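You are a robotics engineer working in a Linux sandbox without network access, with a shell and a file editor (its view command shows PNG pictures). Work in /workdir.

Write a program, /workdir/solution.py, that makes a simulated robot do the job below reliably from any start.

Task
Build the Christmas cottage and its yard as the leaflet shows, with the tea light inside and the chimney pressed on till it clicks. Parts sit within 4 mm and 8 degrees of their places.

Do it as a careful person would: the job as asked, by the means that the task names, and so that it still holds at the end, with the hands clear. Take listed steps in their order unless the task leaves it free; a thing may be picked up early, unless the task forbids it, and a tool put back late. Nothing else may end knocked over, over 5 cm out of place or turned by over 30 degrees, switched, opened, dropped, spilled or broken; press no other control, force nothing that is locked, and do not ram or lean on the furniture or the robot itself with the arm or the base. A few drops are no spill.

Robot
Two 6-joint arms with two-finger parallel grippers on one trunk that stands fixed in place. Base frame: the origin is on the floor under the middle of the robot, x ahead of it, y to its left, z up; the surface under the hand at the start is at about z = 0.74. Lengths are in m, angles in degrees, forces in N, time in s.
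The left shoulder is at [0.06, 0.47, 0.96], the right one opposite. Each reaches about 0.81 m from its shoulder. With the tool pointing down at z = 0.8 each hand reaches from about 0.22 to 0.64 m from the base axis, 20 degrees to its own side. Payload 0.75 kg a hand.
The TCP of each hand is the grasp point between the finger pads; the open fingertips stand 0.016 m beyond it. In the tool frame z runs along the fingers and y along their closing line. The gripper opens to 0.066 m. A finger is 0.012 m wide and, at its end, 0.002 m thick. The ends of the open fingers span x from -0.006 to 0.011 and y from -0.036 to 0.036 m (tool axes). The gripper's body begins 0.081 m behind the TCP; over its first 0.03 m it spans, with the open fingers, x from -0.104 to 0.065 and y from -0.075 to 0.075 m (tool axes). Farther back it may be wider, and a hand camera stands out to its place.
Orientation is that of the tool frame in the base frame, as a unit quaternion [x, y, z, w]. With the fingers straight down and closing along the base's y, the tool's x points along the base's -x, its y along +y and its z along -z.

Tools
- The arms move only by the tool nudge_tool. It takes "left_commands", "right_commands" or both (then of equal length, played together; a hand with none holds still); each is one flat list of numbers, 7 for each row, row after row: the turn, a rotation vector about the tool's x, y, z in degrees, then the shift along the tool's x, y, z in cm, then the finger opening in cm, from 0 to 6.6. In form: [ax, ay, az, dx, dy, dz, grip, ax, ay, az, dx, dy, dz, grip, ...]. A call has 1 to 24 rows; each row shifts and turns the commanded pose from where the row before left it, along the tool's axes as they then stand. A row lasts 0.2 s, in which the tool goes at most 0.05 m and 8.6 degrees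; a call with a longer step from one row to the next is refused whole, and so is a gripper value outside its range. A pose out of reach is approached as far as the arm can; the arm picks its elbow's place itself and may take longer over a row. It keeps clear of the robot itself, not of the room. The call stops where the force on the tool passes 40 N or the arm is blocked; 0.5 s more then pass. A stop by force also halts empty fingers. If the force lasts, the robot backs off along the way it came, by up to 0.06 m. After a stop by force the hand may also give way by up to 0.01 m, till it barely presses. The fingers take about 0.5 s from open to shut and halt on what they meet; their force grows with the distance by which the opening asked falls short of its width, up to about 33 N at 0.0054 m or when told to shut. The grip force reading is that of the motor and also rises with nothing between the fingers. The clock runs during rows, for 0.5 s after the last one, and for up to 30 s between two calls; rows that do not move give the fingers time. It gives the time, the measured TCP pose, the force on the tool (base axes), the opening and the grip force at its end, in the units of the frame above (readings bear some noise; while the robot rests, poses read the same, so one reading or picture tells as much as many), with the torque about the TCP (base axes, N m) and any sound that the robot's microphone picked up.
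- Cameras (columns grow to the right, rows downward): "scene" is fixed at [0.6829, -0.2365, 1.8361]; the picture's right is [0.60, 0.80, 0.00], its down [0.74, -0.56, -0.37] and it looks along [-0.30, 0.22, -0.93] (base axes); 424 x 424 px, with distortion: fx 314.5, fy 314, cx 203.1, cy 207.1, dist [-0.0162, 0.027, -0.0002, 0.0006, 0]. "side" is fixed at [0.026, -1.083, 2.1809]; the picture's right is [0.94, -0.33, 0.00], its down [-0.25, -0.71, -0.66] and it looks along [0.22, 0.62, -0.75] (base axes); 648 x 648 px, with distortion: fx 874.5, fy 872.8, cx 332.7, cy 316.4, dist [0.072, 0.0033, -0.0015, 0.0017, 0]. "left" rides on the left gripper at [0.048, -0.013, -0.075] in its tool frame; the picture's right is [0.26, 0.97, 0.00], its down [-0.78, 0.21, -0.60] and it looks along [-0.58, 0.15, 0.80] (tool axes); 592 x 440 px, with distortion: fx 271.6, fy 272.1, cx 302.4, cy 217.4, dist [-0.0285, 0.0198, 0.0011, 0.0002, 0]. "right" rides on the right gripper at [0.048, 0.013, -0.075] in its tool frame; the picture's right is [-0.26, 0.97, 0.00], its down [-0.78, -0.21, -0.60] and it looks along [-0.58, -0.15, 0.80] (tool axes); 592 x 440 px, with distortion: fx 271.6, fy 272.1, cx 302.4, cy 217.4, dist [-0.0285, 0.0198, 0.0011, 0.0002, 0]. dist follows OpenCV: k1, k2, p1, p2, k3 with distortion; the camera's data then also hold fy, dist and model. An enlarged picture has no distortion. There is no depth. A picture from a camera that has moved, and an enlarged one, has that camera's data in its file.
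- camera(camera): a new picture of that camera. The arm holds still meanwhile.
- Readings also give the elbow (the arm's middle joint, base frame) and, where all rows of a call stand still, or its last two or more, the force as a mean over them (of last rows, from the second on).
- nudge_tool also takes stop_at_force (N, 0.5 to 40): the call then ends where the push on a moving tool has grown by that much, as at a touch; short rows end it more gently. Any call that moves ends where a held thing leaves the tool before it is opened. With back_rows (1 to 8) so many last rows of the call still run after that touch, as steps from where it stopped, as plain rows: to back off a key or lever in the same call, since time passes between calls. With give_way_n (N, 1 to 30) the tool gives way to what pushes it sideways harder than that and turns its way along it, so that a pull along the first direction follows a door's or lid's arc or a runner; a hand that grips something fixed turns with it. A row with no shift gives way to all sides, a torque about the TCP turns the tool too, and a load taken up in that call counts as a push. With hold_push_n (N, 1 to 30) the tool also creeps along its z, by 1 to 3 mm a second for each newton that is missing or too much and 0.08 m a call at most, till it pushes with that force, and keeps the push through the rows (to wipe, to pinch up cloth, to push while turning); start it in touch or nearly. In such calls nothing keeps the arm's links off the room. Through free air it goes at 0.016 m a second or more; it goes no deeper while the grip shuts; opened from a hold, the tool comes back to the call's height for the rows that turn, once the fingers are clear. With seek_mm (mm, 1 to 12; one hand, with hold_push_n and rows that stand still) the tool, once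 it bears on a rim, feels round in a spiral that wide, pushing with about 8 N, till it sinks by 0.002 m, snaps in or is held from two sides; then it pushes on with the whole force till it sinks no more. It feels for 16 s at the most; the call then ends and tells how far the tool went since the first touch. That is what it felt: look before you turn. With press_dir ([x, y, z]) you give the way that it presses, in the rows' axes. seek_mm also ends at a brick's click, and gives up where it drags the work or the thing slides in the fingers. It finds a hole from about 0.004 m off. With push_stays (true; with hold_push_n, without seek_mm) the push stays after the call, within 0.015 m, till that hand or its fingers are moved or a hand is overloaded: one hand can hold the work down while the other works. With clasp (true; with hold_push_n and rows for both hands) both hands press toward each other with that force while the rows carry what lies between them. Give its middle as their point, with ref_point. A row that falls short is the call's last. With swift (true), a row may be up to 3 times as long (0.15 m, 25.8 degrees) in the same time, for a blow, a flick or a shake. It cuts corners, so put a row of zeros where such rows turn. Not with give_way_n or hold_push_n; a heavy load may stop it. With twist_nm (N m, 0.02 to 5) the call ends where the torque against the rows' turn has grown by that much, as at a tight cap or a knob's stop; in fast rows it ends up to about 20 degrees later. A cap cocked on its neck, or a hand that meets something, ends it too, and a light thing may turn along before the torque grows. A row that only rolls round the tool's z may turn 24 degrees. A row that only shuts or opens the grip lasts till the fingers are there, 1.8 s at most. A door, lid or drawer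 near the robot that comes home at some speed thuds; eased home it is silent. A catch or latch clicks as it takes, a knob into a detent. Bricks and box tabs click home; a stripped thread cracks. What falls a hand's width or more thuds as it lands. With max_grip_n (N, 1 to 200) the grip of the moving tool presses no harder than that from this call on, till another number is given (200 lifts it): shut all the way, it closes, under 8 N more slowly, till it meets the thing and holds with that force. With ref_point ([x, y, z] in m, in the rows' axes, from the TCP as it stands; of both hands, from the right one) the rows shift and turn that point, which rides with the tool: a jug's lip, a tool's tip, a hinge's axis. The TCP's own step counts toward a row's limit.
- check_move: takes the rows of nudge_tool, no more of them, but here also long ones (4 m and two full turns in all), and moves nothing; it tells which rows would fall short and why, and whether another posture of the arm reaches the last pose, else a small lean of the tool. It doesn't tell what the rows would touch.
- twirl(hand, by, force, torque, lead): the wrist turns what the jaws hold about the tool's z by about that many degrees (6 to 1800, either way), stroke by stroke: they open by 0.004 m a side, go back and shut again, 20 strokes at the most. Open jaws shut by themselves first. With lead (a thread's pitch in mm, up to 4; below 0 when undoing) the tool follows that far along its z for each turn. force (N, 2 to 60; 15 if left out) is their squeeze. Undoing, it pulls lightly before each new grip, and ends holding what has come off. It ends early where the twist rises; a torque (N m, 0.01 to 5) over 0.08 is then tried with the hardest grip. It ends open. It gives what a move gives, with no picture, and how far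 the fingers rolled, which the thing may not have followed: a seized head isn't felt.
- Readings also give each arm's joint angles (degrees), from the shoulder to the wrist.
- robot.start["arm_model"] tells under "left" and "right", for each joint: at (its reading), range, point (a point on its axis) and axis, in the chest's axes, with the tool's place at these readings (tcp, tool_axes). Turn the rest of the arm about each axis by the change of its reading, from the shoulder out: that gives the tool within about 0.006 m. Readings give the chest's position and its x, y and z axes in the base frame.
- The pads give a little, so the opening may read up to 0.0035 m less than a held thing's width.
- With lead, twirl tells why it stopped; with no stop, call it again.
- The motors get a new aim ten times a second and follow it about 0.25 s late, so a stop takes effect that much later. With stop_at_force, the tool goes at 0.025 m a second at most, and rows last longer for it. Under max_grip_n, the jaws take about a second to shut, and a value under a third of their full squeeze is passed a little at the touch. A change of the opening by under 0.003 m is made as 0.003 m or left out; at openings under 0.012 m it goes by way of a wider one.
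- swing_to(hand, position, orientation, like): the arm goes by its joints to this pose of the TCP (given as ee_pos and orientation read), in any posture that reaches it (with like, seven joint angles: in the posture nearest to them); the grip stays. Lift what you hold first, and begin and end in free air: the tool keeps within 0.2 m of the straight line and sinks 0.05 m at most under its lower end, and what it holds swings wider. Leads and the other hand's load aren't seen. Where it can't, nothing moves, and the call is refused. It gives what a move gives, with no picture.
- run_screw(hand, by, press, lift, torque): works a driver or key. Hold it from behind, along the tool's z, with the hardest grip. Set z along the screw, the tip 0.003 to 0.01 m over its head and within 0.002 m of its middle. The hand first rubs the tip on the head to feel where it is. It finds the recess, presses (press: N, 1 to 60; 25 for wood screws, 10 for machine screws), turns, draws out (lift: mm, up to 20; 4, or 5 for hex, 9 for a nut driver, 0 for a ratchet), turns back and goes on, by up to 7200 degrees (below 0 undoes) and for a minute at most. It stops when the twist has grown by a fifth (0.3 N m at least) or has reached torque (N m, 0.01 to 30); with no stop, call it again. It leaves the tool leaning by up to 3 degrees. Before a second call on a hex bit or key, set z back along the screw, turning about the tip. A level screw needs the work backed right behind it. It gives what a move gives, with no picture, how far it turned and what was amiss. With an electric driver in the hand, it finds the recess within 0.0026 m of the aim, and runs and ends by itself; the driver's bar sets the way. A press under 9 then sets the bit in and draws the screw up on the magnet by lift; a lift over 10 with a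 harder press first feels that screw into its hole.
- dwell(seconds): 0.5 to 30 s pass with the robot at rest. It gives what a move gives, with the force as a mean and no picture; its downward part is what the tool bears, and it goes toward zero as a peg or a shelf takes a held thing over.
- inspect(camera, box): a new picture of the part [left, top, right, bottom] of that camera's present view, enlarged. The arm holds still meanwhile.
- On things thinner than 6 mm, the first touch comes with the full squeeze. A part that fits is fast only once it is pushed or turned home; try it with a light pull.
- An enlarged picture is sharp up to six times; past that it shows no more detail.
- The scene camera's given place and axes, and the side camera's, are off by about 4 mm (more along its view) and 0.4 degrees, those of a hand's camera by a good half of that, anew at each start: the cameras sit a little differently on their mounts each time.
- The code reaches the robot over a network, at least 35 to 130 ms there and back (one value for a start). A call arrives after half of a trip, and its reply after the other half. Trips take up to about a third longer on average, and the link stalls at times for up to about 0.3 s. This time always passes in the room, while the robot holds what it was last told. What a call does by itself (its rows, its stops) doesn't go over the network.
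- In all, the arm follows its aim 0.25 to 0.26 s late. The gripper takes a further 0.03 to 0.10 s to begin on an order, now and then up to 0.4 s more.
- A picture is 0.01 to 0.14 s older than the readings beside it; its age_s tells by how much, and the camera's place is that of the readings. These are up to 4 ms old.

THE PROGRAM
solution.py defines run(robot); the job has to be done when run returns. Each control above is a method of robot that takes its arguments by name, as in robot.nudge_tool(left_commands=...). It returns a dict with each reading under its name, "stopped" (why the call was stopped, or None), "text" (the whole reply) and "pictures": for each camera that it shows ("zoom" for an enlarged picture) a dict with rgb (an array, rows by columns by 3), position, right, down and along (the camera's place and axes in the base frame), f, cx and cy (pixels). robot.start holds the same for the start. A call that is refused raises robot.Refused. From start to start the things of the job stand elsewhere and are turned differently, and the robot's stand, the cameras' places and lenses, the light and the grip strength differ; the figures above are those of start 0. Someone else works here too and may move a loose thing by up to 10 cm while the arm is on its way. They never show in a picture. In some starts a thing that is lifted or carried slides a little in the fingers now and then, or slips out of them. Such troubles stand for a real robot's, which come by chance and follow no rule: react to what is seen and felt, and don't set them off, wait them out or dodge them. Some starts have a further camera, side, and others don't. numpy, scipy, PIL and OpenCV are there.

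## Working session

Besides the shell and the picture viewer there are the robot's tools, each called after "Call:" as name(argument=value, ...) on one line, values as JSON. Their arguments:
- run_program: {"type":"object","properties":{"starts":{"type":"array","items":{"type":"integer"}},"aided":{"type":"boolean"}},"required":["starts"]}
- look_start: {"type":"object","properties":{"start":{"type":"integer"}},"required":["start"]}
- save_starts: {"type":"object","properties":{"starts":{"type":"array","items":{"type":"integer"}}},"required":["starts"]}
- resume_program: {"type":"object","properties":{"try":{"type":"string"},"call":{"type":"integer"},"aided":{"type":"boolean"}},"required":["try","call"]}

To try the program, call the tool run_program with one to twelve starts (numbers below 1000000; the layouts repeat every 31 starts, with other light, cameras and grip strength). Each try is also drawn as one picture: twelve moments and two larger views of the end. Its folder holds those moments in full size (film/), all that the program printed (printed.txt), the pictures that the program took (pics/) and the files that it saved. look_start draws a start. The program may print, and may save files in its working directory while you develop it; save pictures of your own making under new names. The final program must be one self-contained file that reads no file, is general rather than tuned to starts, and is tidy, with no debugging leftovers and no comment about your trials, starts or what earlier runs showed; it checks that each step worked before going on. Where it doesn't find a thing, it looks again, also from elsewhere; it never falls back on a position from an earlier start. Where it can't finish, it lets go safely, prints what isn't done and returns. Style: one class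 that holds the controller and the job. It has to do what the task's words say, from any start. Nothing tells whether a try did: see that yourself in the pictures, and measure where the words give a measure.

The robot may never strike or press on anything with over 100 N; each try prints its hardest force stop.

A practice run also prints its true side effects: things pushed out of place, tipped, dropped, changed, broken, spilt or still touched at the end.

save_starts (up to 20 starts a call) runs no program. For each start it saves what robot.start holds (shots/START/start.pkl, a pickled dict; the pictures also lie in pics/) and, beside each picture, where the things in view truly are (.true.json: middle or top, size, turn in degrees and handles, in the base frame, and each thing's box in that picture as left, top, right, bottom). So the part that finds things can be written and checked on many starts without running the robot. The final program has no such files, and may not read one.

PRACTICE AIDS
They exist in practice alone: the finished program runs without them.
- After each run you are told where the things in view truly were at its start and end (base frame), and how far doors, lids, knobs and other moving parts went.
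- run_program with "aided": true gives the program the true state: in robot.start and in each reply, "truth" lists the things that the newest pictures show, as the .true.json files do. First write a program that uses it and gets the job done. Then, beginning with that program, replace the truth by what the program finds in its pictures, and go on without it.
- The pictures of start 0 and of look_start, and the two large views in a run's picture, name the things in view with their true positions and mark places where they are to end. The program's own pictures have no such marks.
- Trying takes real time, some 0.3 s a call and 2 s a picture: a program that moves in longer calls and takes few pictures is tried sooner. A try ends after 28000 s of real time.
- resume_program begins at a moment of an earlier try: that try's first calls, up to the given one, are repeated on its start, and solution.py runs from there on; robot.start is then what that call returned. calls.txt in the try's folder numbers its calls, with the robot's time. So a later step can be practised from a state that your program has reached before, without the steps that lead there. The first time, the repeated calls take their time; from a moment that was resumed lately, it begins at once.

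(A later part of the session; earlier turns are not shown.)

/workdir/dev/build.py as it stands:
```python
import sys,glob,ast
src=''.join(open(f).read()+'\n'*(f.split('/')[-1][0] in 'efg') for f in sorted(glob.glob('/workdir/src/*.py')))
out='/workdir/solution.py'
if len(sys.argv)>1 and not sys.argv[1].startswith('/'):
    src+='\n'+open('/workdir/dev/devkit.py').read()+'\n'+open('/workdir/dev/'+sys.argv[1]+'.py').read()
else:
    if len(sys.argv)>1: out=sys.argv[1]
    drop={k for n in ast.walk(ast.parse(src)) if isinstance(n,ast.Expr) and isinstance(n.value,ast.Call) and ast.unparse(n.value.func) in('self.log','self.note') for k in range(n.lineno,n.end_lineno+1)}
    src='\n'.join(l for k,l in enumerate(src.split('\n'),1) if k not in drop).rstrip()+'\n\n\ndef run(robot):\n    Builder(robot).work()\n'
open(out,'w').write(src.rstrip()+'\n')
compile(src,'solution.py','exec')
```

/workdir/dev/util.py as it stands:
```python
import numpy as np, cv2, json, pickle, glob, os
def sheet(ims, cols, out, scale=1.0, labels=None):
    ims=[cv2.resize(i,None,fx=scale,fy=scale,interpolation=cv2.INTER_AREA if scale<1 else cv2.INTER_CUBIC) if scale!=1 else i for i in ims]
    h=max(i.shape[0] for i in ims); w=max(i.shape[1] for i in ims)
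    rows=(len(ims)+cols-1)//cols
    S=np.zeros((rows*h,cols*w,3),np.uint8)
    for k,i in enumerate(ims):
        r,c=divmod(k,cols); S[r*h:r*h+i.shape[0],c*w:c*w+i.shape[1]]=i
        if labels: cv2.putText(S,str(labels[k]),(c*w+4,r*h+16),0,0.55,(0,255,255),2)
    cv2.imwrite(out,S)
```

```bash
cd /workdir && cat src/f_find.py
```

```text
    # ------------------------------------------------------------ finding the kit

    def family(self, item):
        """The item and all that stands on it."""
        return [item] + [member for other in self.things.values() if other.parent is item for member in self.family(other)]

    def supports(self):
        """The table and the boards."""
        return self.fixed[:1] + [self.things[name] for name in BOARDS]

    def relocate(self, item, frame, spread, parent=None):
        """Notes that the item, with all that stands on it, is somewhere else."""
        members, change = self.family(item), frame @ inverse(item.pose)
        self.put(item, frame, spread, parent)
        for member in members[1:]:
            self.put(member, change @ member.pose, SEATED, member.parent)

    def measure_table(self, shot):
        """Finds the table's edges, and so the wall to its left and the laden side table to its right."""
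        proof = evidence(shot.views[0], [thing("backdrop", flat(550, 0, 520))])
        row, column, plain = cells(proof, TABLE_GRID)
        cost = proof.cost[row, column]
        green = plain & (cost[..., MATERIAL["table"]] < np.minimum(cost[..., MATERIAL["hand"]], 1.4))
        green = ndimage.binary_opening(green, iterations=3)
        (right, top), (left, _) = np.percentile(TABLE_GRID[green][:, 1:] / MM, [0.5, 99.5], axis=0)
        near = np.percentile(TABLE_GRID[0, green.argmax(1)[green.any(1)], 0], 20) / MM
        self.fixed = [fixture(box("table", (near, 1200), (right, left), (top - 30, top))),
                      fixture(box("snow", (0, 1200), (left + 18, left + 100), (top - 30, top + 600), False)), BENCH,
                      fixture(box("hand", (near - 100, 1200), (right - 600, right - 20), (top - 30, top), False)),
                      fixture(box("hand", (near - 100, 1200), (right - 600, right - 130), (top, top + 120), False))]

    def measure_leaflet(self, shots):
        """Rules out the space in which the leaflet stands: the largest patch of the table that is hidden in all shots."""
        seen, bare = np.zeros((2,) + TABLE_GRID.shape[:2], bool)
        for shot in shots:
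            proof = evidence(self.aimed(shot).views[0], self.others())
            row, column, plain = cells(proof, TABLE_GRID)
            seen |= plain
            bare |= plain & (proof.cost[row, column, MATERIAL["table"]] < 1.2)
        inside = (outside(self.fixed[0].shape.solids[0], TABLE_GRID - 0.02 * Z + 0.05 * Y) < 0) & (TABLE_GRID[..., 1] > -0.2)
        hidden = seen & inside & ~ndimage.binary_opening(bare, iterations=2) & (TABLE_GRID[..., 0] < 0.9)
        labels, count = ndimage.label(ndimage.binary_opening(hidden, np.ones((9, 9))))
        if count:
            patch = TABLE_GRID[labels == 1 + np.bincount(labels.ravel())[1:].argmax()] / MM
            foot = patch[patch[:, 0] < patch[:, 0].min() + 120]
            foot = foot[ConvexHull(foot[:, :2]).vertices]
            self.fixed.append(fixture(solid("hand", [point + [x, y, z] for point in foot for y in (-55, 55)
                                                     for x, z in ((-8, 0), (80, 320), (300, 320), (300, 0))], False)))

    def options(self, item, shots, near=None, wrong=()):
        """Where the shots' colours suggest that a thing is: near a point, or anywhere on the table but at the wrong places."""
        members, table = self.family(item), self.fixed[0].shape.solids[0]
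        others = self.others(*members) + [fixture(box("hand", *(place[:, None] / MM + [-22, 22]), False)) for place in wrong]
        proofs = [evidence(view, others) for shot in shots for view in self.aimed(shot).views[1:] or shot.views]
        region = np.c_[table.low[:2], np.minimum(table.high[:2], [0.62 if item.kind in BOARDS else 0.82, 1])]
        if near is not None:
            region = np.clip(near[:2], region[:, 0], region[:, 1])[:, None] + [-0.05, 0.05]
        supports, least = (self.fixed[:1], -0.2) if item.kind in BOARDS else (self.supports(), -0.4 if near is None else -1)
        scale, distinct = np.array([1, 1, 2, 0.04, 0.04, 0.04]), []
        for option in likely_poses(proofs, members, supports, region, stances(item.kind), least):
            borne = outside(table, carry(option.pose, item.shape.middle) * [1, 1, 0] + [0, 0.01, TABLE_TOP - 0.015]) < 0
            if borne and option.share > 0.1 and all(norm(difference(item.kind, option.pose, other.pose) * scale) > 0.015 for other in distinct):
                distinct.append(option)
        return [option for option in distinct if near is None or not mistaken(proofs, item.shape, option.pose)]

    def find_board(self, item, shots):
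        """Finds the base, the rack or the board; the edges of it and of what stands on it tell which way round it is."""
        def fitted(frame, chosen):
            self.relocate(item, frame, ROUGHLY)
            fits = [self.fit(shot, self.family(item)) for shot in chosen]
            return Record(pose=twisted(frame, fits[0].change[:6] * [1, 1, 0, 0, 0, 1]),
                          share=sum(fit.found.sum() for fit in fits) / (sum(fit.seen.sum() for fit in fits) + 30))

        before, frames = item.pose, [option.pose for option in self.options(item, shots)[:12]] + [item.pose]
        rough = sorted((fitted(frame, shots[:1]) for frame in frames + [frames[0] @ flat(0, 0, 0, yaw) for yaw in range(15, 360, 15)]),
                       key=lambda fit: -fit.share)
        best = max((fitted(frame, shots) for fit in rough[:2] for frame in ways_round(fit.pose, 4)), key=lambda fit: fit.share)
        item.sure = best.share > 0.6
        self.relocate(item, best.pose if item.sure else before, ROUGHLY)
        if item.sure:
            self.observe(shots[0], self.family(item))
            self.observe_all(shots[1:])

    def overview(self, *corners):
        """The scene camera's picture, enlarged round these points of the table, or else over each half of it."""
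        shot = self.shoot("scene")
        for points in [corners] if corners else [[(x, y * side, 0.76) for x in (0.26, 0.76) for y in (-0.1, 0.6)] for side in (1, -1)]:
            self.enlarge(shot, np.array(points))
        return shot

    def outlook(self, index):
        """Pictures of the whole table from the scene camera and from both hands, which look from elsewhere each time."""
        for arm in self.arms.values():
            x, y, distance, elevation, azimuth = OUTLOOKS[index % len(OUTLOOKS)]
            side = SIDE[arm.hand]
            tool = eye_pose(arm, np.array([x, y * side, 0.75]), distance, elevation, -azimuth * side)
            if arm.synced:
                self.travel(arm, tool)
            else:
                self.swing(arm, tool)
        return [self.overview(), *map(self.shoot, SIDE)]

    def spot(self, item, shots, wrong=()):
        """Notes where a loose part most likely is, leaving out the places where it was looked for in vain."""
        options = [option for option in self.options(item, shots, None, wrong) if not self.taken(item, option.pose)]
        self.relocate(item, options[0].pose if options else NOWHERE, spread_of(5, 10))
        return bool(options)

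    def survey(self):
        """Finds the table, the boards with their stock, and roughly the loose parts."""
        for arm in self.arms.values():
            self.calibrate(arm)
        for name in BOARDS + LOOSE:
            item = self.add(name, name, NOWHERE, SEATED)
            for member, kind, place in STOCK.get(name, ()):
                self.add(member, kind, NOWHERE @ flat(*place), SEATED, item)
        first = self.overview()
        for index in range(len(OUTLOOKS)):
            shots = self.outlook(index)
            if not self.fixed:
                self.measure_table(shots[0])
            for name in BOARDS:
                if not self.things[name].sure:
                    self.find_board(self.things[name], shots)
            if all(self.things[name].sure for name in BOARDS):
                break
        else:
            raise Trouble("the base, the rack or the board can't be found")
        self.observe_all(shots)
        self.measure_table(self.aimed(shots[0]))
        shots += [first] + self.outlook(index + 1)
        self.observe_all(shots[-3:])
        self.measure_leaflet(shots)
        for name in LOOSE:
            self.spot(self.things[name], shots)

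    def pinpoint(self, item):
        """Looks closely from two sides at where a part is thought to be, and finds just how it lies there."""
        target, shots, axis = middle_of(item), [], None
        box_around = target + lattice(*[(step * (item.shape.radius + 0.02), 1) for step in np.eye(3)]) * [1, 1, 0.6]
        for _ in range(2):
            arm = self.watch_from([view for arm in self.arms.values() if not arm.load
                                   for view in self.viewpoints(arm, [item], target, 0.14 + item.shape.radius, axis, elevation=45)])
            if arm:
                shots.append(self.shoot(arm.hand))
                self.observe_all(shots[-1:])
                axis = np.cross(Z, target - self.enlarge(shots[-1], box_around).views[0].pose[:3, 3])
        shots.append(self.overview(*box_around))
        views, best = [shot.views[-1] for shot in shots], Record(merit=0.9, pose=None)
        options = self.options(item, shots, target)[:5]
        if "tree" not in item.kind:                           # the other parts can be told by their edges alone
            options.append(Record(pose=item.pose, share=0.35, score=options[0].score if options else 1))
        for option in options:
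            upright = option.pose[2, 2] > 0.9999
            spread = spread_of((4, 4, 1), (0.7, 0.7, 5)) if upright else spread_of((4, 4, 2), 8)
            fit = align(views, self.others(item), [moved(item, option.pose)], spread, np.zeros(6), (16, 10, 6, 4))
            share = fit.found[0] / (fit.seen[0] + 10)
            merit = share + option.share * option.score / options[0].score
            self.note("%.2f/%.2f/%.2f" % (option.share, option.score * 1e3, share))
            if merit > best.merit and share > 0.4 and not self.taken(item, twisted(option.pose, fit.change)):
                best = Record(merit=merit, pose=twisted(option.pose, fit.change))
        item.sure = best.pose is not None
        if item.sure:
            self.relocate(item, best.pose, spread_of(2, 3))
            if item.kind == "post":
                self.find_grooves(item, views)
        return shots

    def find_grooves(self, item, views):
        """Turns a post's pose, if the views clearly call for it, till its grooves lie on the faces that show stripes."""
        marks = np.array([[(9, y, z) for z in range(6, 62, 4)] for y in range(-5, 6)]) * MM
        others, scores = self.others(item), np.array([0.02, 0.02, -0.02, -0.02])
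        for view in views:
            eye, change = view.pose[:3, 3], align([view], others, [item], spread_of(1.5, 1), np.zeros(6), (7, 4, 2.5)).change
            for index, frame in enumerate(ways_round(twisted(item.pose, change), 4)):
                pixels, rays = project(view, carry(frame, marks)), carry(frame, marks).reshape(-1, 3) - eye
                bare = (cast(others + view.hands, eye, unit(rays))[0] > norm(rays)) & in_view(view, pixels.reshape(-1, 2), 2)
                striped = np.clip(np.ptp(np.log(colours_at(view.rgb, pixels).sum(2) + 1), axis=0) - 0.25, -0.15, 0.15)
                scores[index] += max(-unit(rays.mean(0)) @ frame[:3, 0], 0) ** 2 * striped @ bare.reshape(len(marks), -1).all(0)
        self.note("grooves %s" % scores)
        item.pose = ways_round(item.pose, 4)[np.argmax(scores + np.roll(scores, -1))]

    def locate(self, item):
        """Finds a part unless its pose is known: first where it was, then all over the table."""
        wrong = []
        for index in range(len(OUTLOOKS) + 2):
            if not item.sure and item.pose[2, 3] > 0:
                wrong.append(middle_of(item))
                self.pinpoint(item)
            if item.sure:
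                return
            shots = self.outlook(index)
            self.observe_all(shots)
            self.spot(item, shots, wrong[1:])
        raise Trouble(f"the {item.name} can't be found")

    def look(self, arms, focus, close=None):
        """Corrects the estimate by these hands' pictures, enlarged round some points if they are given.

        A thing of the focus that doesn't show well where it is expected is looked for around there. Gives those not found.
        """
        shots = [self.shoot(arm.hand) if close is None else self.enlarge(self.shoot(arm.hand), close) for arm in arms]
        shares = self.observe_all(shots)
        for item in focus:
            if self.seek(shots, item):
                shares.update(self.observe_all(shots, self.family(item)))
        return [item.name for item in focus if shares.get(item.name, 1) < 0.5]

    def seek(self, shots, item):
        """Tries the ways in which a thing may have slid, and takes one that fits the shots clearly better, if any."""
        members, (pivot, twists) = self.family(item), self.leeway(item)
        others = self.others(*members)

        def fitted(twist):
            change = twisted(pivot, twist) @ inverse(pivot)
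            first, *borne = (moved(member, change @ member.pose) for member in members)
            root = 2.5 * lever((first.pose - pivot)[:3, 3]) @ twists
            fit = align([self.aimed(shot).views[0 if item.kind in BOARDS else -1] for shot in shots], others + borne, [first],
                        root @ root.T + spread_of(0.4, 0.2), np.zeros(6), (12, 7, 4, 2.5) if twist.any() else (4, 2.5))
            return Record(pose=twisted(first.pose, fit.change), found=fit.found[0], share=(fit.found[0] + 15) / (fit.seen[0] + 20))

        if fitted(np.zeros(6)).share > (0.86 if item.holder else 0.74):
            return False
        for shot in shots:
            if len(shot.views) == 1 and item.kind not in BOARDS:
                self.enlarge(shot, skin_of(item))
        present = fitted(np.zeros(6))
        fits = [fitted(size * twist) for twist in twists.T for size in (-16, -12, -8, -4, 4, 8, 12, 16)
                if abs(size) * norm(twist * np.repeat([1, 2 * item.shape.radius], 3)) > 2.5 * MM]
        best = max([present] + [fit for fit in fits if fit.found >= present.found and not self.buried(item, fit.pose)],
                   key=lambda fit: fit.share - norm((fit.pose - item.pose)[:3, 3]) / 0.5)
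        self.note("%.2f>%.2f" % (present.share, best.share))
        if best.share < max(present.share + 0.12 / len(shots), 0.55):
            return False
        change = twisted(item.pose, difference(item.kind, item.pose, best.pose)) @ inverse(item.pose)
        for member in members:
            member.pose = change @ member.pose
        if item.holder:
            item.hold = inverse(item.holder.tool) @ item.pose
        self.unsettle(item, 2)
        return True

    def buried(self, item, frame):
        """Whether more of a thing than its pegs would be in the ground, were it there."""
        points = carry(frame, item.shape.skin[item.shape.skin[:, 2] >= 0])
        return np.any(points[:, 2] < ground(self.supports(), points) - 3 * MM)

    def taken(self, item, frame):
        """Whether much of a thing would be inside another one whose pose is known, were it there."""
        points = carry(frame, item.shape.patches[:, :3])
        return any(np.mean(np.min([outside(body, carry(inverse(other.pose), points)) for body in other.shape.solids], 0) < 2 * MM) > 0.5
                   for other in self.things.values() if other.sure and other is not item and other.kind not in BOARDS)

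    def leeway(self, item):
        """A pivot, and as columns the twists about it by which a thing may slide a little, in the fingers or where it stands."""
        if not item.holder:
            lengthwise = 2 if item.kind == "roof" else 0.7
            spread = spread_of((1, 1, 0), (0, 0, 0.4)) if item.kind in BOARDS else spread_of((lengthwise, 0.7, 0.7), 1)
            return pose(None, item.pose[:3, 3]), both(item.pose[:3, :3]) @ np.sqrt(spread)
        tool = item.holder.tool
        level = unit(np.cross(tool[:3, 1], Z))
        axes = linalg.block_diag(np.c_[level, tool[:3, 1], np.cross(level, tool[:3, 1])], tool[:3, :3])
        return pose(None, carry(tool, PADS)), axes @ np.sqrt(spread_of((1, 0.2, 1), (max(abs(item.grip.lean) / 16, 0.5), 1.5, 0.5)))

    def unsettle(self, item, size):
        """Allows for a thing's having slid by about that many millimetres."""
        pivot, twists = self.leeway(item)
        axes = item.holder.tool[:3, :3] if item.holder else np.eye(3)
        root = size * both(axes.T) @ lever((item.pose - pivot)[:3, 3]) @ twists
        self.loosen(item, root @ root.T)

    def doubt(self):
        """Allows for the boards' having been nudged, and for the arms' being less well known than was thought."""
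        for name in BOARDS:
            self.unsettle(self.things[name], 3)
        for arm in self.arms.values():
            self.spread[arm.slot, arm.slot] += ARM_DOUBT
```

```bash
cd /workdir && cat src/g_handle.py
```

```text
    # ------------------------------------------------------------ handling a part

    def confirm(self, arms, focus, close=None):
        """Looks, and gives up the step if a thing of the focus is not where it should be."""
        for name in self.look(arms, focus, close):
            if not self.things[name].holder:
                self.things[name].sure = False
            raise Trouble(f"the {name} is not where it was expected")

    def close_on(self, arm, item, grip):
        """Shuts the fingers on a part, which they centre between them."""
        middle = pose(None, PADS)
        off = twist_between(middle, inverse(arm.tool) @ item.pose @ grip.pose @ middle) * [1, 0, 1, 0, 1, 0]
        self.set_grip(arm, 0, max_grip_n=grip.squeeze)
        self.log("closed", item.name, arm.opening * 1e3, grip.width * 1e3, off * U)
        askew = 0.014 if grip.rank < 0 else 0.012 * abs(grip.lean) * DEG
        if not max(grip.width - 0.009, 0.0012) < arm.opening < grip.width + 0.006 + askew:
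            item.faults.append(grip.rank)
            self.set_grip(arm, grip.opening)
            return False
        if item.holder:
            item.holder.load = None
        item.hold, item.holder, item.grip, item.parent = twisted(middle, off) @ inverse(grip.pose @ middle), arm, grip, None
        arm.load, item.done = item, False
        self.refresh()
        self.rebind(item, self.slopes(None, 0 * Z), spread_of(0.2, 0.5))
        self.unsettle(item, 1.2)
        return True

    def reach_for(self, item, link, back=Z):
        """Takes the open fingers round a part, from above or from another direction; while in doubt, it looks again."""
        arm, within = link.arm, link.grip.pose
        arm.grip, item.pose = link.opening, link.frame
        try:
            self.travel(arm, shifted(item.pose @ within, 0.045 * back), room=[item.pose @ within])
        except Trouble:
            item.faults.append(link.grip.rank)
            raise
        self.confirm([arm], [item.parent, item] if item.parent else [item], skin_of(item))
        for distance, pace in ((0.016, 0.015), (0.006, 0.01), (0, 0.006)):
            self.move(arm, shifted(item.pose @ within, distance * back), pace)
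            apart = (self.slopes(item, arm.tool[:3, 3]) - self.slopes(arm, arm.tool[:3, 3]))[:3]
            if np.trace(apart @ self.spread @ apart.T) > (2 * MM) ** 2:
                self.log("AGAIN", np.sqrt(np.trace(apart @ self.spread @ apart.T)) * 1e3, arm.joints / DEG)
                self.look([arm], [], skin_of(item))
            if distance < 0.01 and link.opening - link.grip.width < 4 * MM:
                self.settle(arm, shifted(item.pose @ within, distance * back), 0.7 * MM)
        self.settle(arm, item.pose @ within, 1.8 * MM, 2)

    def take(self, item, link, back=Z):
        """Grips a part and lifts it."""
        arm, parent = link.arm, item.parent
        self.reach_for(item, link, back)
        if parent:
            self.unsettle(parent, 2)
        if not self.close_on(arm, item, altered(link.grip, opening=link.opening)):
            item.sure = False
            raise Trouble(f"the fingers missed the {item.name}")
        self.move(arm, shifted(arm.tool, 0.02 * Z), pace=0.008, rest=0, free=False)
        housed = parent is self.things["base"]
        self.move(arm, shifted(arm.tool, max(0.025, housed * PARTS[item.kind].entry) * Z), pace=0.015, rest=2)
        if link.grip.lean:                                    # the fingers may or may not have pressed the part straight
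            item.hold = inverse(swivelled(inverse(item.hold), -X * link.grip.lean / 2))
            self.refresh()
            self.unsettle(item, 4)
            self.look([arm], [item], skin_of(item))
            self.log("FETCH", item.name, link.grip.lean, twist_between(np.eye(4), inverse(item.grip.pose) @ inverse(item.hold)) * U, arm.opening * 1e3)

    def scoop(self, item):
        """Takes a wall that has fallen over."""
        best, obstacles = Record(cost=np.inf), self.others()
        for grip, arm in product(fallen_grips(item), self.arms.values()):
            tool = item.pose @ grip.pose
            cost = grip.cost + self.strain(arm, backed(tool, 0.045), tool, shifted(tool, 0.09 * Z))
            stages = (arm_things(arm.hand, backed(tool, back), grip.opening) for back in (0.002, 0.02, 0.045))
            if cost < best.cost and all(gap(pieces[:2], obstacles, MM) >= grip.room
                                        and gap(pieces[2:], obstacles, 0.008) >= 0.008 for pieces in stages):
                best = Record(cost=cost, arm=arm, frame=item.pose, opening=grip.opening, grip=grip)
        if best.cost == np.inf:
            raise Trouble(f"no finger gets under the {item.name}")
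        self.log("SCOOP", best.arm.hand, best.cost, best.opening, best.grip.straight[:3, 3] * 1e3, (item.pose @ best.grip.pose)[:3, 2], item.pose[:3, 1])
        self.take(item, best, -(item.pose @ best.grip.pose)[:3, 2])
        item.hold = inverse(best.grip.straight)
        self.move(best.arm, shifted(best.arm.tool, 0.045 * Z), pace=0.015, rest=2)
        self.unsettle(item, 3)
        self.look([best.arm], [item], skin_of(item))

    def hand_over(self, item, meeting):
        """Passes the held part to the other hand."""
        giver, taker, opening = item.holder, self.partner(item.holder), item.grip.opening
        item.hold, taker.grip = meeting.hold, meeting.grip.opening
        self.travel(giver, meeting.frame @ inverse(item.hold))
        if not self.route(taker, backed(meeting.frame @ meeting.grip.pose, 0.06), 0.012):  # it is trapped behind the giver
            self.withdraw(giver)
            self.withdraw(taker)
            self.travel(giver, meeting.frame @ inverse(item.hold))
        self.travel(taker, backed(item.pose @ meeting.grip.pose, 0.06), alone=True)
        self.unsettle(item, 2)
        self.confirm([giver, taker], [item], skin_of(item))
        self.move(taker, backed(item.pose @ meeting.grip.pose, 0.025), pace=0.015)
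        self.look([taker], [item])
        self.move(taker, backed(item.pose @ meeting.grip.pose, 0.008), pace=0.01)
        self.move(taker, item.pose @ meeting.grip.pose, pace=0.006)
        self.settle(taker, item.pose @ meeting.grip.pose, 1.5 * MM, 3)
        passed = self.close_on(taker, item, meeting.grip)
        if passed:
            self.set_grip(giver, opening)
        leaving = giver if passed else taker
        self.move(leaving, backed(leaving.tool, 0.06), pace=0.015, rest=2)
        if not passed:
            raise Trouble(f"the other hand missed the {item.name}")
        self.confirm([giver, taker], [item], skin_of(item))

    def fit_in(self, item, parent, link):
        """Sets the held part into its seat and lets it go. The other hand watches."""
        arm, helper, entry = item.holder, self.partner(item.holder), PARTS[item.kind].entry
        spot, base = inverse(parent.pose) @ link.frame, self.things["base"]
        bearers = [base, parent] if parent.name == "roof" else [parent]
        feet = item.shape.skin[item.shape.skin[:, 2] < item.shape.skin[:, 2].min() + MM]
        wide = np.ptp(feet[:, 0]) > 0.05 and item.kind not in FLAT_FOOTED

        def over(height, aside=0 * Z):
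            return shifted(parent.pose @ spot, height * Z + aside) @ inverse(item.hold)

        def error():
            return twist_between(parent.pose @ spot, item.pose)

        def entered():
            heights = (carry(item.pose, feet) - carry(parent.pose @ spot, feet))[:, 2]
            return error()[2] < max(entry - 0.0035, 0.0025) and (item.kind in FLAT_FOOTED or heights.max() < entry - 0.002)

        def look(close=False, size=0):
            mouth = carry(shifted(parent.pose @ spot, entry * Z), item.shape.skin[item.shape.skin[:, 2] < 0.02])
            for bearer in bearers:
                self.unsettle(bearer, min(size, 0.7))
            self.unsettle(item, size)
            self.confirm(watchers, bearers + [item], np.vstack([mouth, skin_of(item)]) if close else None)

        self.travel(arm, over(entry + 0.03), room=[over(0)])
        busy = [piece for height in (0, entry + 0.03) for piece in arm_things(arm.hand, over(height), link.opening)]
        views = self.viewpoints(helper, [moved(item, shifted(link.frame, height * Z)) for height in (entry, 0)],
                                link.frame[:3, 3] + (entry + feet[0, 2]) * Z, 0.2, over(0)[:3, 1], busy)
        watchers = [helper, arm] if self.watch_from(views, alone=True) else [arm]
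        look(size=2)
        link = self.easiest(arm, item, [parent.pose @ spot], self.held_grip(item), entry + 0.01, np.inf)
        if not link:
            raise Trouble(f"the {item.name} sits badly in the fingers")
        drift = 0 * Z
        for attempt in range(12):
            closing = unit(arm.tool[:3, 1] * [1, 1, 0])
            aside = np.sqrt(max(attempt - 2, 0)) * MM * (1.2 * np.cos(2.4 * attempt) * np.cross(Z, closing)
                                                         + 0.7 * np.sin(2.4 * attempt) * closing)
            self.move(arm, over(entry + 0.013), pace=0.01, rest=2)
            if attempt % 4 == 0:
                look(close=True)
            for height in (0.008, 0.003):
                self.move(arm, over(entry + height, aside - drift), pace=0.005)
            self.log("hover", error() * U)
            self.move(arm, over(entry - 0.0015, aside - drift), pace=0.003, free=False)
            self.log("touch", error() * U)
            drift += 0.25 * (error()[:3] - aside) * [1, 1, 0]
            self.press(arm, arm.aim, 4, -0.5 * MM * Z)
            self.log("press", error() * U, 4)
            depth = (entry - error()[2]) / MM
            if (1.8 < depth < 4.5 if wide else depth > 1.2 and not entered()) and norm(error()[:2]) < 1.8 * MM + norm(aside):
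                self.press(arm, arm.aim, 2.5, -2.5 * MM * Z)
                self.log("press", error() * U, 10)
            sunk = entered()
            if sunk and wide:
                look(size=1.5)
                self.log("level", error() * U)
            if entered() and self.lower(arm, over, error, look) or self.fast(item):
                break
            self.move(arm, shifted(arm.tool, (entry + 0.02 - error()[2]) * Z), pace=0.008, rest=0, free=False)
            if sunk or attempt % 4 == 1:
                look(size=1)
        else:
            raise Trouble(f"the {item.name} doesn't go in")
        self.let_go(arm, link.opening, parent)
        for bearer in bearers:
            self.unsettle(bearer, 1)
        self.confirm(watchers, bearers + [item], skin_of(item))
        if item.kind == "post":
            self.find_grooves(item, [watcher.view for watcher in watchers])
        self.log("RESULT", item.name, error() * U, *self.notes)

    def lower(self, arm, over, error, look):
        """Lowers a part that has begun to go in; tells whether it got down to its seat."""
        kind = PARTS[arm.load.kind]
        jams, enough = 0, (0.0015, 0.004, 0.005) if kind.round else (0.0015, 0.002, kind.entry / 4)
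        while jams < 3:
            height = error()[2] - 0.012 if error()[2] > 0.016 else -0.002 - 0.0015 * jams
            self.move(arm, over(height), pace=0.006, free=False)
            self.log("lower", height * 1e3, error() * U)
            if height < 0 or error()[2] > height + 0.004:
                look(size=0.7)
                self.log("lowered", error() * U)
                if error()[2] < enough[jams]:
                    return True
                if norm(error()[3:]) > 5 * DEG and not kind.round:
                    break
                jams += 1
        return False

    def fast(self, item):
        """Whether this is the chimney, and it has clicked onto the roof."""
        return self.clicked and item is self.things["chimney"]

    def press_home(self, item, roof):
        """Presses the chimney down with the shut fingers, ever harder, till it is heard to click."""
        top, roof.done = item.shape.skin[:, 2].max(), False
        grips = [Record(pose=grip_pose(Z * (top + 0.006), 0, 0, tilt), width=0, opening=0.006) for tilt in (0, 15, -15, 30, -30, 45, -45)]
        links = [self.easiest(arm, item, ways_round(item.pose, 24), grip, 0.04) for arm in self.arms.values() for grip in grips]
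        if not any(links):
            raise Trouble(f"the {item.name} can't be pressed")
        link = min(filter(None, links), key=lambda link: link.cost - 40 * (link.frame @ link.grip.pose)[2, 2] ** 2)
        arm, within = link.arm, inverse(item.pose) @ link.frame @ link.grip.pose
        arm.grip = 0.04
        self.travel(arm, shifted(item.pose @ within, 0.035 * Z), room=[item.pose @ within])
        self.confirm([arm], [self.things["base"], item], skin_of(item))
        arm.grip = 0.004
        for height in (0.01, 0, -0.007):
            self.move(arm, shifted(item.pose @ within, height * Z), pace=0.006, free=height >= 0)
        start, shift = arm.aim, 0 * Z
        for force in (5, 10, 15, 20, 25, 29):
            shift += (item.pose @ within - arm.tool)[:3, 3] * [1, 1, 0]
            reply = self.press(arm, start, force, shift)
            self.log("home", force, (inverse(item.pose) @ arm.tool @ inverse(within))[:3, 3] * 1e3, reply[arm.hand + "_ft_force"])
            if self.clicked or reply["stopped"] or carry(arm.tool, 0.017 * Z)[2] < item.pose[2, 3] + top - 0.01:
                break
        self.press(arm, start, 0, 0 * Z)
        arm.grip = 0.04
        self.move(arm, shifted(item.pose @ within, 0.035 * Z), pace=0.012, rest=2, free=False)
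        self.check_roof(arm)

    def check_roof(self, arm):
        """Looks where the base, the roof and the chimney are, after the hand has been at them."""
        focus = [self.things[name] for name in ("base", "roof", "chimney")]
        for item in focus:
            self.unsettle(item, 1.5)
        self.confirm([arm], focus, skin_of(focus[1]))
        self.log("HOME", difference("roof", focus[0].pose @ flat(0, 35, 62), focus[1].pose) * U, difference("chimney", focus[1].pose @ flat(0, 0, 60.5), focus[2].pose) * U)

    def slide_roof(self, roof, base, spot):
        """Slides the roof back along its ridge, by the chimney that is fast on it."""
        chimney = self.things["chimney"]
        plan = self.plan_for(chimney, chimney.pose)
        if not plan:
            raise Trouble("the roof can't be set straight")
        arm = plan.start.arm
        self.reach_for(chimney, plan.start)
        shift = (base.pose @ spot - roof.pose)[:3, 3] * [1, 1, 0]
        off = (chimney.pose @ plan.start.grip.pose - arm.tool)[:3, 3] @ arm.tool[:3, 1]
        goal = shifted(arm.tool, shift + off * arm.tool[:3, 1] + MM * Z)
        self.set_grip(arm, 0, max_grip_n=10)
        self.move(arm, goal, pace=0.004)
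        self.settle(arm, goal, 0.8 * MM, 3)
        self.log("SLIDE", shift * 1e3, twist_between(goal, arm.tool) * U)
        self.relocate(roof, shifted(roof.pose, shift), SEATED, base)
        self.set_grip(arm, plan.start.opening)
        self.move(arm, shifted(arm.tool, 0.045 * Z), pace=0.012, rest=2)
        self.check_roof(arm)

    def set_down(self, item, link):
        """Puts the held part down on level ground, and sees how it comes to rest."""
        arm = item.holder
        self.travel(arm, shifted(link.frame, 0.04 * Z) @ inverse(item.hold), room=[link.frame @ inverse(item.hold)])
        self.unsettle(item, 2)
        self.look([arm], [item], skin_of(item))
        for height in (0.012, -0.001):
            self.move(arm, shifted(link.frame, height * Z) @ inverse(item.hold), pace=0.006, free=height > 0)
        self.let_go(arm, link.opening)
        item.sure = not self.look([arm], [item], skin_of(item)) and link.frame[2, 2] > 0.999
        self.locate(item)

    def release(self, arm):
        """Lowers the held part where it is, till it or the hand is about to touch something, and lets it go."""
        tool = arm.tool
        while gap(self.bulk(arm, tool), self.obstacles(arm), 0.003) >= 0.003 and self.strain(arm, tool) < np.inf:
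            tool = shifted(tool, -0.003 * Z)
        self.move(arm, tool, pace=0.01)
        self.let_go(arm, arm.load.grip.opening)

    def let_go(self, arm, opening, parent=None):
        """Opens the fingers and draws them up, clear of the part."""
        item = self.unload(arm, spread_of(1.5, 2), parent)
        self.set_grip(arm, opening)
        rise = skin_of(item)[:, 2].max() - carry(arm.tool, PADS)[2] + 0.025
        self.move(arm, shifted(arm.tool, min(rise, 0.04) * Z), pace=0.012, rest=2)
```

```bash
cd /workdir && cat src/h_job.py
```

```text
    # ------------------------------------------------------------ the job

    def seated(self, item, parent, spot, slack=3 * MM):
        """Whether a part is in its place."""
        error = difference(item.kind, parent.pose @ spot, item.pose)
        return not item.holder and norm(error[:2]) < slack and abs(error[2]) < 3.5 * MM and norm(error[3:]) < 6 * DEG

    def plan_for(self, item, seat):
        return self.plan(item, ways_round(seat, PARTS[item.kind].turns), PARTS[item.kind].entry + 0.02)

    def plan_aside(self, item):
        """A plan that takes a part away from the base, to stand or lie there. A wall that lay flat could not be taken again."""
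        if item.kind in PANELS and not item.holder:
            return None
        for around in ([0.45, -0.5], [0.45, -0.3], [0.4, 0.4], [0.3, -0.3], [0.3, 0.3]):
            for place in islice(self.free_places(item, np.array(around), 0.04), 1):
                level, goals = skin_of(moved(item, place))[:, 2].min(), ways_round(place, 12) * (item.kind in FLAT_FOOTED)
                for yaw in range(0, 360, 30) if item.kind not in ("tea light", "roof") else ():
                    for frame in ways_round(flat(0, 0, 0, yaw) @ pose(turn(X * (104 if "tree" in item.kind else 92) * DEG)), 4):
                        lying = moved(item, frame)
                        goals.append(shifted(frame, np.r_[(place[:3, 3] - middle_of(lying))[:2], level - skin_of(lying)[:, 2].min()]))
                plan = self.plan(item, goals, 0.04, final=False)
                if plan:
                    return plan
        return None

    def bring(self, item, planner):
        """Gets a part into the hand that can take it to its goal, and gives the last link of the plan, if there is one."""
        def sound(plan):
            return plan and abs(plan.start.grip.lean) <= 5

        for _ in range(8):
            plan = planner()
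            racked = any(item is other for other in self.borne_by(self.things["rack"]))
            if racked and not sound(plan) and self.draw_rack(lambda: sound(planner())):
                self.locate(item)
                continue
            if not plan and (item.holder or item.kind not in PANELS or item.pose[2, 2] > 0.98):
                return None
            if not plan:
                self.scoop(item)
            elif not item.holder:
                self.take(item, plan.start)
            elif plan.meeting:
                self.hand_over(item, plan.meeting)
            elif not plan.stopover:
                return plan.end
            elif plan.board:
                self.fit_in(item, plan.board, plan.end)
            else:
                self.set_down(item, plan.end)
        raise Trouble(f"the {item.name} doesn't get into a useful grip")

    def recover(self):
        """After some trouble: takes the hands up out of the work, and makes sure of the robot's command."""
        for arm in self.arms.values():
            if self.fast(arm.load):
                self.let_go(arm, arm.load.grip.opening, self.things["roof"])
            if gap(self.bulk(arm, arm.tool), self.others(arm.load), 0.015) < 0.015 or not arm.synced:
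                path = self.raised(arm, next(self.exits(arm, arm.tool, 0.008)), arm.tool[2, 3] + 0.05)
                self.follow(arm, path[1:] or path, 0.015, free=False)
            if not arm.synced:
                self.swing(arm, tool_at(arm.hand, arm.joints))

    def persist(self, step, *arguments):
        """Tries a step till it says that it is done; a board that has been lost is found again first."""
        reason = "it doesn't stay done"
        for _ in range(TRIES):
            try:
                for board in map(self.things.get, BOARDS):
                    for index in range(len(OUTLOOKS)):
                        if not board.sure:
                            self.find_board(board, self.outlook(index))
                if step(*arguments):
                    return
            except Trouble as trouble:
                reason = trouble
                self.log("TROUBLE", trouble)
                self.recover()
                self.doubt()
        raise Trouble(reason)

    def build(self, name, parent, spot):
        """Does one step of the leaflet; tells whether the part is now in its place.

        The roof, which no hole guides, is judged more strictly.
        """
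        item, parent, slack = self.things[name], self.things[parent], (2 if name == "roof" else 3) * MM
        self.empty_hands(item)
        self.locate(parent)
        if self.fast(item):
            self.put(item, parent.pose @ spot, SEATED, parent)
            item.sure = True
        self.locate(item)
        if not self.seated(item, parent, spot, slack):
            if name == "roof" and self.clicked and self.seated(item, parent, spot, 0.015):
                self.slide_roof(item, parent, spot)
            elif link := self.bring(item, lambda: self.plan_for(item, parent.pose @ spot)):
                self.fit_in(item, parent, link)
            else:
                self.make_room(item, parent.pose @ spot)
        if name == "chimney" and not self.clicked and self.seated(item, parent, spot):
            self.press_home(item, parent)
        item.done = self.seated(item, parent, spot, slack) and (name != "chimney" or self.clicked)
        if item.done:
            self.put(item, item.pose, SEATED, parent)
        return item.done

    def lay_aside(self, item):
        """Puts a part out of the way."""
        self.empty_hands(item)
        self.locate(item)
        self.log("ASIDE", item.name)
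        link = self.bring(item, lambda: self.plan_aside(item))
        if not link:
            item.sure = bool(item.holder)
            raise Trouble(f"no grip gets hold of the {item.name}")
        self.set_down(item, link)
        return True

    def empty_hands(self, kept=None):
        """Puts down whatever else a hand still holds."""
        for arm in self.arms.values():
            if arm.load and arm.load is not kept:
                self.lay_aside(arm.load)
        return True

    def hindrances(self, item, seat):
        """As few loose neighbours of a part or of its seat as have to go for it to be taken there."""
        others = [other for other in map(self.things.get, ("snowman", "lamp") + LOOSE)
                  if not (item.holder or other is item or other.done) and gap([other], [item, moved(item, seat)], 0.2) < 0.2]
        frames, needed = [other.pose for other in others], []
        for other in others:
            other.pose = NOWHERE
        for other, frame in zip(others, frames) if others and self.plan_for(item, seat) else ():
            other.pose = frame
            if not self.plan_for(item, seat):
                other.pose = NOWHERE
                needed.append(other)
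        for other, frame in zip(others, frames):
            other.pose = frame
        return needed

    def within_reach(self, item, seat, shift):
        """Whether a hand could set a part into its seat, were the base slid by that much."""
        kind = PARTS[item.kind]
        with supposing(self.family(self.things["base"]), shift):
            return any(self.easiest(arm, item, ways_round(shifted(seat, shift), kind.turns), grip, kind.entry + 0.02)
                       for grip in kind.grips for arm in self.arms.values())

    def make_room(self, item, seat):
        """For a part that can't be taken to its seat: slides the base, or lays aside what hinders, or else the part itself."""
        shift = self.best_shift(BOARDS[1:] + LOOSE, lambda shift: all(
            self.within_reach(item, seat, shift + [0.008, miss, 0]) for miss in (0.012, -0.012)))
        if norm(shift) <= 0.05 * self.within_reach(item, seat, 0 * Z) or not self.slide(self.things["base"], shift):
            self.lay_aside(next(filter(self.plan_aside, self.hindrances(item, seat)), item))

    def hemmed_in(self, shift):
        """The loose parts that the cottage would put out of reach before their turn, were the base slid by that much."""
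        base, room, items = self.things["base"], self.fixed, []
        seats, built = {"base": shifted(base.pose, shift)}, []
        with supposing([base], shift):
            for name, parent, spot in STEPS:
                item, seats[name] = self.things[name], seats[parent] @ spot
                if name in LOOSE[1:] and gap([item], built + [base], 0.1) < 0.1:
                    self.fixed = room + built
                    plan = self.plan_for(item, seats[name])
                    if not plan or plan.start.cost > 5:
                        items.append(item)
                built.append(thing(item.kind, seats[name]))
        self.fixed = room
        return items

    def borne_by(self, board):
        """The things that stand on a board, or lie well within its edges."""
        return [item for item in self.things.values() if item is not board and not item.holder and (
            item.parent is board or np.all(np.abs(carry(inverse(board.pose), middle_of(item)))[:2] < board.shape.highs[0, :2] - 0.02))]

    def in_the_way(self, board, shift, names):
        """Those of these things that a board would come too near, were it slid by that much."""
        swept, borne = [moved(board, shifted(board.pose, share * shift)) for share in (1, 0.75, 0.5, 0.25)], self.borne_by(board)
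        return (item for item in self.others(*borne) if item.name in names
                and gap(swept, [item], 0.012) < np.clip(gap([board], [item], 0.012) - 2 * MM, -5 * MM, 0.01))

    def best_shift(self, names, useful=lambda shift: True):
        """The useful shift that takes the base past these things, as near as can be to where both hands reach all of it."""
        base, table = self.things["base"], self.fixed[0].shape.solids[0]
        near = table.low[0] - 0.005 - holes_of(base)[:, 0].min()  # pressing on a seat must not tip the base over the edge
        ideal = np.array([max(near, 0.375), 0.04, base.pose[2, 3]]) - base.pose[:3, 3]
        steps = sorted(lattice((0.01 * X, 20), (0.01 * Y, 12)), key=lambda step: (step[0] < 0, norm(step * [1.5, 1, 1])))
        free = (ideal + step for step in steps if step[0] > -0.035 and not any(self.in_the_way(base, ideal + step, names)))
        return next(filter(useful, free), 0 * Z)

    def clear_way(self):
        """Lays aside the loose parts that lean on the base, keep it from being slid, or would be hemmed in by it."""
        loose = [self.things[name] for name in LOOSE]
        for item in loose[1:]:
            with suppress(Trouble):
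                self.locate(item)
        shift, free = self.best_shift(BOARDS[1:] + LOOSE), self.best_shift(BOARDS[1:])
        shift = free if norm(free - shift) > 0.025 else shift * (norm(shift) > 0.025)
        leaning = [item for item in loose[1:] if gap([self.things["base"]], [item], 0.003) < 0.003]
        for item in {item.name: item for item in (*leaning, *self.in_the_way(self.things["base"], shift, LOOSE), *self.hemmed_in(shift))}.values():
            if self.plan_aside(item):
                with suppress(Trouble):
                    self.persist(self.lay_aside, item)

    def hold_on(self, board, shift):
        """How a hand can slide a board by that much: by the base's ring, or with a corner of the shut fingertips in a hole."""
        def free(hold):
            stages = [arm_things(hold.arm.hand, shifted(hold.tool, share * shift), hold.opening) for share in (0, 0.5, 1)]
            return (gap(stages[0], borne, 0.008) >= 0.008 and gap(stages[0][2:], [board], 0.008) >= 0.008
                    and gap(sum(stages, []), self.others(board, self.fixed[0], *borne), 0.01) >= 0.01)

        way, borne, holds = unit(shift), self.borne_by(board), []
        for arm, spin, tilt in product([arm for arm in self.arms.values() if not arm.load], range(0, 360, 15), (0, 15, 28, 38)):
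            if board.name == "base":
                tool = shifted(board.pose @ flat(0, 35), -0.003 * way) @ grip_pose(Z * 5 * MM * np.sin(tilt * DEG), 0, spin, tilt)
                holds.append(Record(arm=arm, tool=tool, opening=WIDE, hole=0 * Z,
                                    cost=((tilt - 15) / 25) ** 2 + 3 * norm(np.cross(tool[:3, 1], way)) ** 2))
            tool = board.pose @ grip_pose(0 * Z, 0, spin, tilt) @ flat(-6, 0)
            holds += [Record(arm=arm, tool=shifted(tool, hole - MM * way), opening=0.035, hole=hole,
                             cost=5 + ((tilt - 38) / 10) ** 2 + 8 * norm(unit(hole) - way) ** 2
                             + 12 * norm(unit(tool[:3, 2] * [1, 1, 0]) + way) ** 2)
                      for hole in holes_of(board) if tilt and hole @ way > 0]
        for hold in holds:
            hold.cost += self.strain(hold.arm, shifted(hold.tool, 0.05 * Z), hold.tool, shifted(hold.tool, shift))
        return next((hold for hold in sorted(holds, key=lambda hold: hold.cost) if hold.cost < np.inf and free(hold)), None)

    def slide(self, board, whole):
        """Slides a board by one stroke of a shift; tells whether a hand could get at it."""
        self.log("drag", board.name, board.pose[:3, 3] * 1e3, whole * 1e3)
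        for stroke in (0.07, 0.03):
            shift = whole / np.ceil(norm(whole) / stroke)
            if hold := self.hold_on(board, shift):
                break
        else:
            return False
        arm, within, by_ring = hold.arm, inverse(board.pose) @ hold.tool, not hold.hole.any()
        arm.grip = hold.opening
        self.travel(arm, shifted(hold.tool, 0.05 * Z), room=[hold.tool, shifted(hold.tool, shift)])
        self.confirm([arm], [board])
        arm.grip = WIDE if by_ring else 0
        for height, pace in ((0.015, 0.015), (0.005, 0.01), (-0.001, 0.005)):
            self.move(arm, shifted(board.pose @ within, height * Z), pace, free=height > 0)
        if by_ring:
            self.set_grip(arm, 0, max_grip_n=25)
        else:
            self.press(arm, arm.aim, TOW_FORCE, 0 * Z)
            self.log("TOW", arm.hand, hold.cost, hold.tool[:3, 2], hold.hole * 1e3, twist_between(board.pose @ within, arm.tool) * U)
        for item in self.borne_by(board):
            item.parent = item.parent or board
        for item in map(self.things.get, LOOSE):
            item.sure &= item.done or gap([board], [item], 0.012) >= 0.012
        start, gone = arm.tool, 0 * Z
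        goal = shifted(start, -(0.003 if by_ring else TOW_FORCE / 460) * Z)
        for _ in range(2):                                    # a second pull makes up for the arm's giving way
            if norm(shift - gone) > 0.004 and (arm.opening > 0.04 or not by_ring):
                path, goal = self.line(arm, goal, shifted(goal, shift - gone), 0.007), shifted(goal, shift - gone)
                if self.follow(arm, path, 0.012, free=False)["stopped"]:
                    break
                gone = (arm.tool - start)[:3, 3] * [1, 1, 0] - 0.004 * unit(shift)
                self.log("stroke", shift * 1e3, twist_between(start, arm.tool) * U)
        veer = np.cross(hold.hole, gone) / (hold.hole @ hold.hole + 0.3 * board.shape.radius ** 2)
        self.relocate(board, twisted(board.pose, np.r_[gone - np.cross(veer, hold.hole), veer] * [1, 1, 0, 0, 0, 1]), ROUGHLY)
        self.set_grip(arm, WIDE if by_ring else 0)
        self.move(arm, shifted(arm.tool, 0.015 * Z), pace=0.01, free=False)
        arm.grip = hold.opening
        self.move(arm, shifted(arm.tool, 0.05 * Z), rest=2)
        self.confirm([arm], [board])
        return True

    def draw_base(self, slack=0.025):
        """Slides the base a stroke toward where both hands reach all of it; tells whether there is no more to do."""
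        shift = self.best_shift(BOARDS[1:] + LOOSE)
        return norm(shift) < slack or not self.slide(self.things["base"], shift)

    def draw_rack(self, useful):
        """Slides the rack a stroke nearer, but never far from its place, if that would be useful; tells whether it did."""
        rack = self.things["rack"]
        if self.rack_home is None:
            self.rack_home = rack.pose
        shift = (self.rack_home @ flat(-12, -39) - rack.pose)[:3, 3] * [1, 1, 0]
        if shift[0] > -0.008 or any(self.in_the_way(rack, shift, BOARDS[:2] + LOOSE)):
            return False
        with supposing([rack] + self.borne_by(rack), shift + 0.015 * unit(shift)):
            worthwhile = useful()
        return worthwhile and self.slide(rack, shift)

    def review(self):
        """Looks the whole work over from both sides, and notes which parts don't show in their places."""
        base, shares = self.things["base"], {}
        parts = self.family(base)[1:]
        for arm in self.arms.values():
            if self.watch_from(self.viewpoints(arm, self.family(base), base.pose[:3, 3] + 0.03 * Z, 0.3, elevation=50)):
                for item in parts:
                    self.unsettle(item, 1)
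                for name, share in self.observe(self.enlarge(self.shoot(arm.hand), skin_of(base)), self.family(base)).items():
                    shares[name] = max(share, shares.get(name, 0))
        for name, parent, spot in STEPS:
            item = self.things[name]
            self.log("REVIEW", name, shares.get(name, -1.0), difference(item.kind, self.things[parent].pose @ spot, item.pose) * U)
            item.sure = shares.get(name, 1) > 0.4
            item.done = item.sure and self.seated(item, self.things[parent], spot)
        return True

    def assemble(self):
        self.survey()
        self.log("SURVEYED")
        for _ in range(3):
            self.clear_way()
            with suppress(Trouble):
                self.persist(self.draw_base)
        for _ in range(2):
            for due in accumulate(LEAFLET):
                for step in self.left_of(due):
                    with suppress(Trouble):
                        self.persist(self.build, *step)
                for step in self.left_of(due):
                    self.persist(self.build, *step)
            self.persist(self.review)
            if not self.left_of(STEPS):
                break

    def left_of(self, steps):
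        return [step for step in steps if step[0] not in self.things or not self.things[step[0]].done]

    def finish(self):
        """Puts down what the hands still hold, and takes them clear."""
        with suppress(Trouble):
            self.persist(self.empty_hands)
        for arm in self.arms.values():
            if arm.load:
                with suppress(Trouble):
                    self.release(arm)
        for arm in [*self.arms.values()] * 2:
            self.withdraw(arm)

    def work(self):
        try:
            self.assemble()
        except Trouble as trouble:
            print(f"Stopped: {trouble}.")
        finally:
            self.finish()
            missing = [name for name, _, _ in self.left_of(STEPS)]
            print(f"Not in place: {', '.join(missing)}." if missing else "The cottage and its yard are built.")
```

```bash
cd /workdir && cat dev/dv.py && cat dev/ed.py && ls runs/04[23]_*/cp_pin_* | wc -l && ls -t dev | head -12 && cat dev/exp23.py
```

```text
import sys,glob,pickle,json,time; sys.path.insert(0,'/workdir/dev')
from util import sheet
_s=''.join(open(f).read() for f in sorted(glob.glob('/workdir/src/*.py')))+'\n'+open('/workdir/dev/devkit.py').read()
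open('/tmp/all.py','w').write(_s); exec(compile(_s,'/tmp/all.py','exec'))
def load(path):
    class Up(pickle.Unpickler):
        def persistent_load(p,k): return SHAPES.get(k)
    b=Dev.__new__(Dev); n,d=Up(open(sorted(glob.glob(path))[-1],'rb')).load(); vars(b).update(d); b.logf=sys.stdout; b.robot=Record(n=n,t=0)
    b.fixed=[fixture(f.shape.solids[0]) for f in b.fixed]
    for t in b.things.values(): t.faults=getattr(t,'faults',[])
    return b
def edit(p,*pairs):
    p='/workdir/'+p; s=open(p).read()
    for a,b in pairs:
        assert s.count(a)==1,(p,a[:70],s.count(a))
        s=s.replace(a,b)
    open(p,'w').write(s)
def between(p,start,end,new):
    p='/workdir/'+p; s=open(p).read(); i=s.index(start); j=s.index(end,i+1) if end else len(s)
    open(p,'w').write(s[:i]+new+s[j:])
223
ev
mc.py
devkit.py
exp23.py
t105.py
t104.py
t103.py
t102.py
t101.py
t100.py
t91.py
t90.py
import random
def dropping(b):
    rnd=random.Random(int(b.arms['left'].joints[0]*1e6)); names=[n for n,_,_ in STEPS]
    todo=set(rnd.sample(names[:4],2)+names[5:7])
    take=b.take
    def dropper(item,link,*a):
        take(item,link,*a)
        if item.name in todo and item.name==getattr(b,'current',''):
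            todo.discard(item.name); arm=item.holder; to=(b.things['base'].pose-arm.tool)[:3,3]*[1,1,0]
            with suppress(Trouble): b.travel(arm,shifted(arm.tool,to*rnd.uniform(.05,.55)+Z*rnd.uniform(.03,.07)))
            b.log('NOT held: DROP'); b.set_grip(arm,arm.opening+.012); b.set_grip(arm,0); b.set_grip(arm,0); b.set_grip(arm,0)
    b.take=dropper
    save=b.save
    def saver(n):
        del b.take,b.save; save(n); b.take,b.save=dropper,saver
    b.save=saver
CAP=1100
def body(b):
    dropping(b); b.survey(); b.save('survey')
    for _ in range(2):
        b.clear_way(); b.save('cleared'); b.persist(b.draw_base)
    b.save('drag')
    for name,parent,spot in [STEPS[i] for i in ORDER]:
        b.current=name; b.log('=====',name,'%.0fs real'%(time.time()-b.t0))
        try:
            with suppress(Trouble): b.persist(b.build,name,parent,spot)
            if not b.things[name].done: b.persist(b.build,name,parent,spot)
        except Trouble as t:
            b.log('GAVE UP',name,t); b.save('fail'+name)
            for a in b.arms.values():
                if a.load: b.persist(b.lay_aside,a.load)
    if len(ORDER)==18: b.persist(b.review)
    b.finish()
ORDER=[0,1,2,3,5,6]
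```

```bash
cd /workdir && cat dev/exp19.py && cat dev/sm && cat dev/ev && python dev/build.py /tmp/final.py && awk 'length>130{c++} END{print c}' /tmp/final.py && awk 'length>120{c++} END{print c}' /tmp/final.py && wc /tmp/final.py && df -h /workdir | tail -1
```

```text
CAP=1900
def body(b): b.work()
#!/usr/bin/env python3
# usage: sm RUN [START..] : one line per step
import sys,glob,re
run='%03d'%int(sys.argv[1])
for d in sorted(glob.glob(f'/workdir/runs/{run}_start*'),key=lambda d:int(d.split('start')[1])):
    s=d.split('start')[1]
    if sys.argv[2:] and s not in sys.argv[2:]: continue
    out=[]; cur=['pre',0,0,[],0]
    def flush():
        n,taps,ho,tr,c=cur
        t=[]
        for x in tr:
            if t and t[-1][0]==x: t[-1][1]+=1
            else: t.append([x,1])
        out.append(n.replace(' ','')+':%d'%taps+'H'*ho+(' @%s['%c+'; '.join(x+('*%d'%k if k>1 else '') for x,k in t)+']' if t else ''))
    for l in open(d+'/log.txt'):
        m=re.match(r'\[(\d+) \d+s\] (.*)',l)
        if not m:
            if re.match(r'\S*(Error|Trouble|Refused)',l): cur[3].append('EXC '+l.strip()[:80])
            continue
        c,t=m.groups()
        if t.startswith('====='): flush(); cur=[re.sub(r' \d+s real','',t[6:]),0,0,[],c]
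        elif t.startswith('touch'): cur[1]+=1
        elif t.startswith('passed'): cur[2]+=1
        elif t.startswith('TROUBLE'): cur[3].append(t[8:].replace('the ','').replace(cur[0],'X').replace('is not where it was expected','?').replace('no grip takes X to its place','noplan'))
        elif t.startswith(('GAVE UP','NOT ','ASIDE')): cur[3].append(t[:7] if t[0]=='G' else t[:40])
        elif t.startswith('  reply'): cur[3].append('<'+re.sub(r"[\[\]']|None |sound: ",'',t[8:])[:40]+'>')
    flush(); print(s+':',' '.join(out))
#!/bin/bash
# usage: ev RUN START [WIDTH]: events only
grep -E "TROUBLE|SCOOP|GAVE UP|RESULT|PIN#|ASIDE|closed|PLAN.*none|heard|stopped in" /workdir/runs/$(printf %03d $((10#$1)))_start$2/log.txt | sed 's/ [0-9.]*\/[0-9.-]*\/[0-9.]*//g; s/ [0-9]*s\]/]/; s/\(closed [a-z 0-9]*\.[0-9]\)[0-9] [0-9.]* \[.*/\1/; s/\(RESULT [a-z 0-9]*\)\[[^]]*\]/\1/' | cut -c1-${3:-110}
24
120
  2490  17079 141060 /tmp/final.py
/dev/vda        252G   21G   62G  25% /
```

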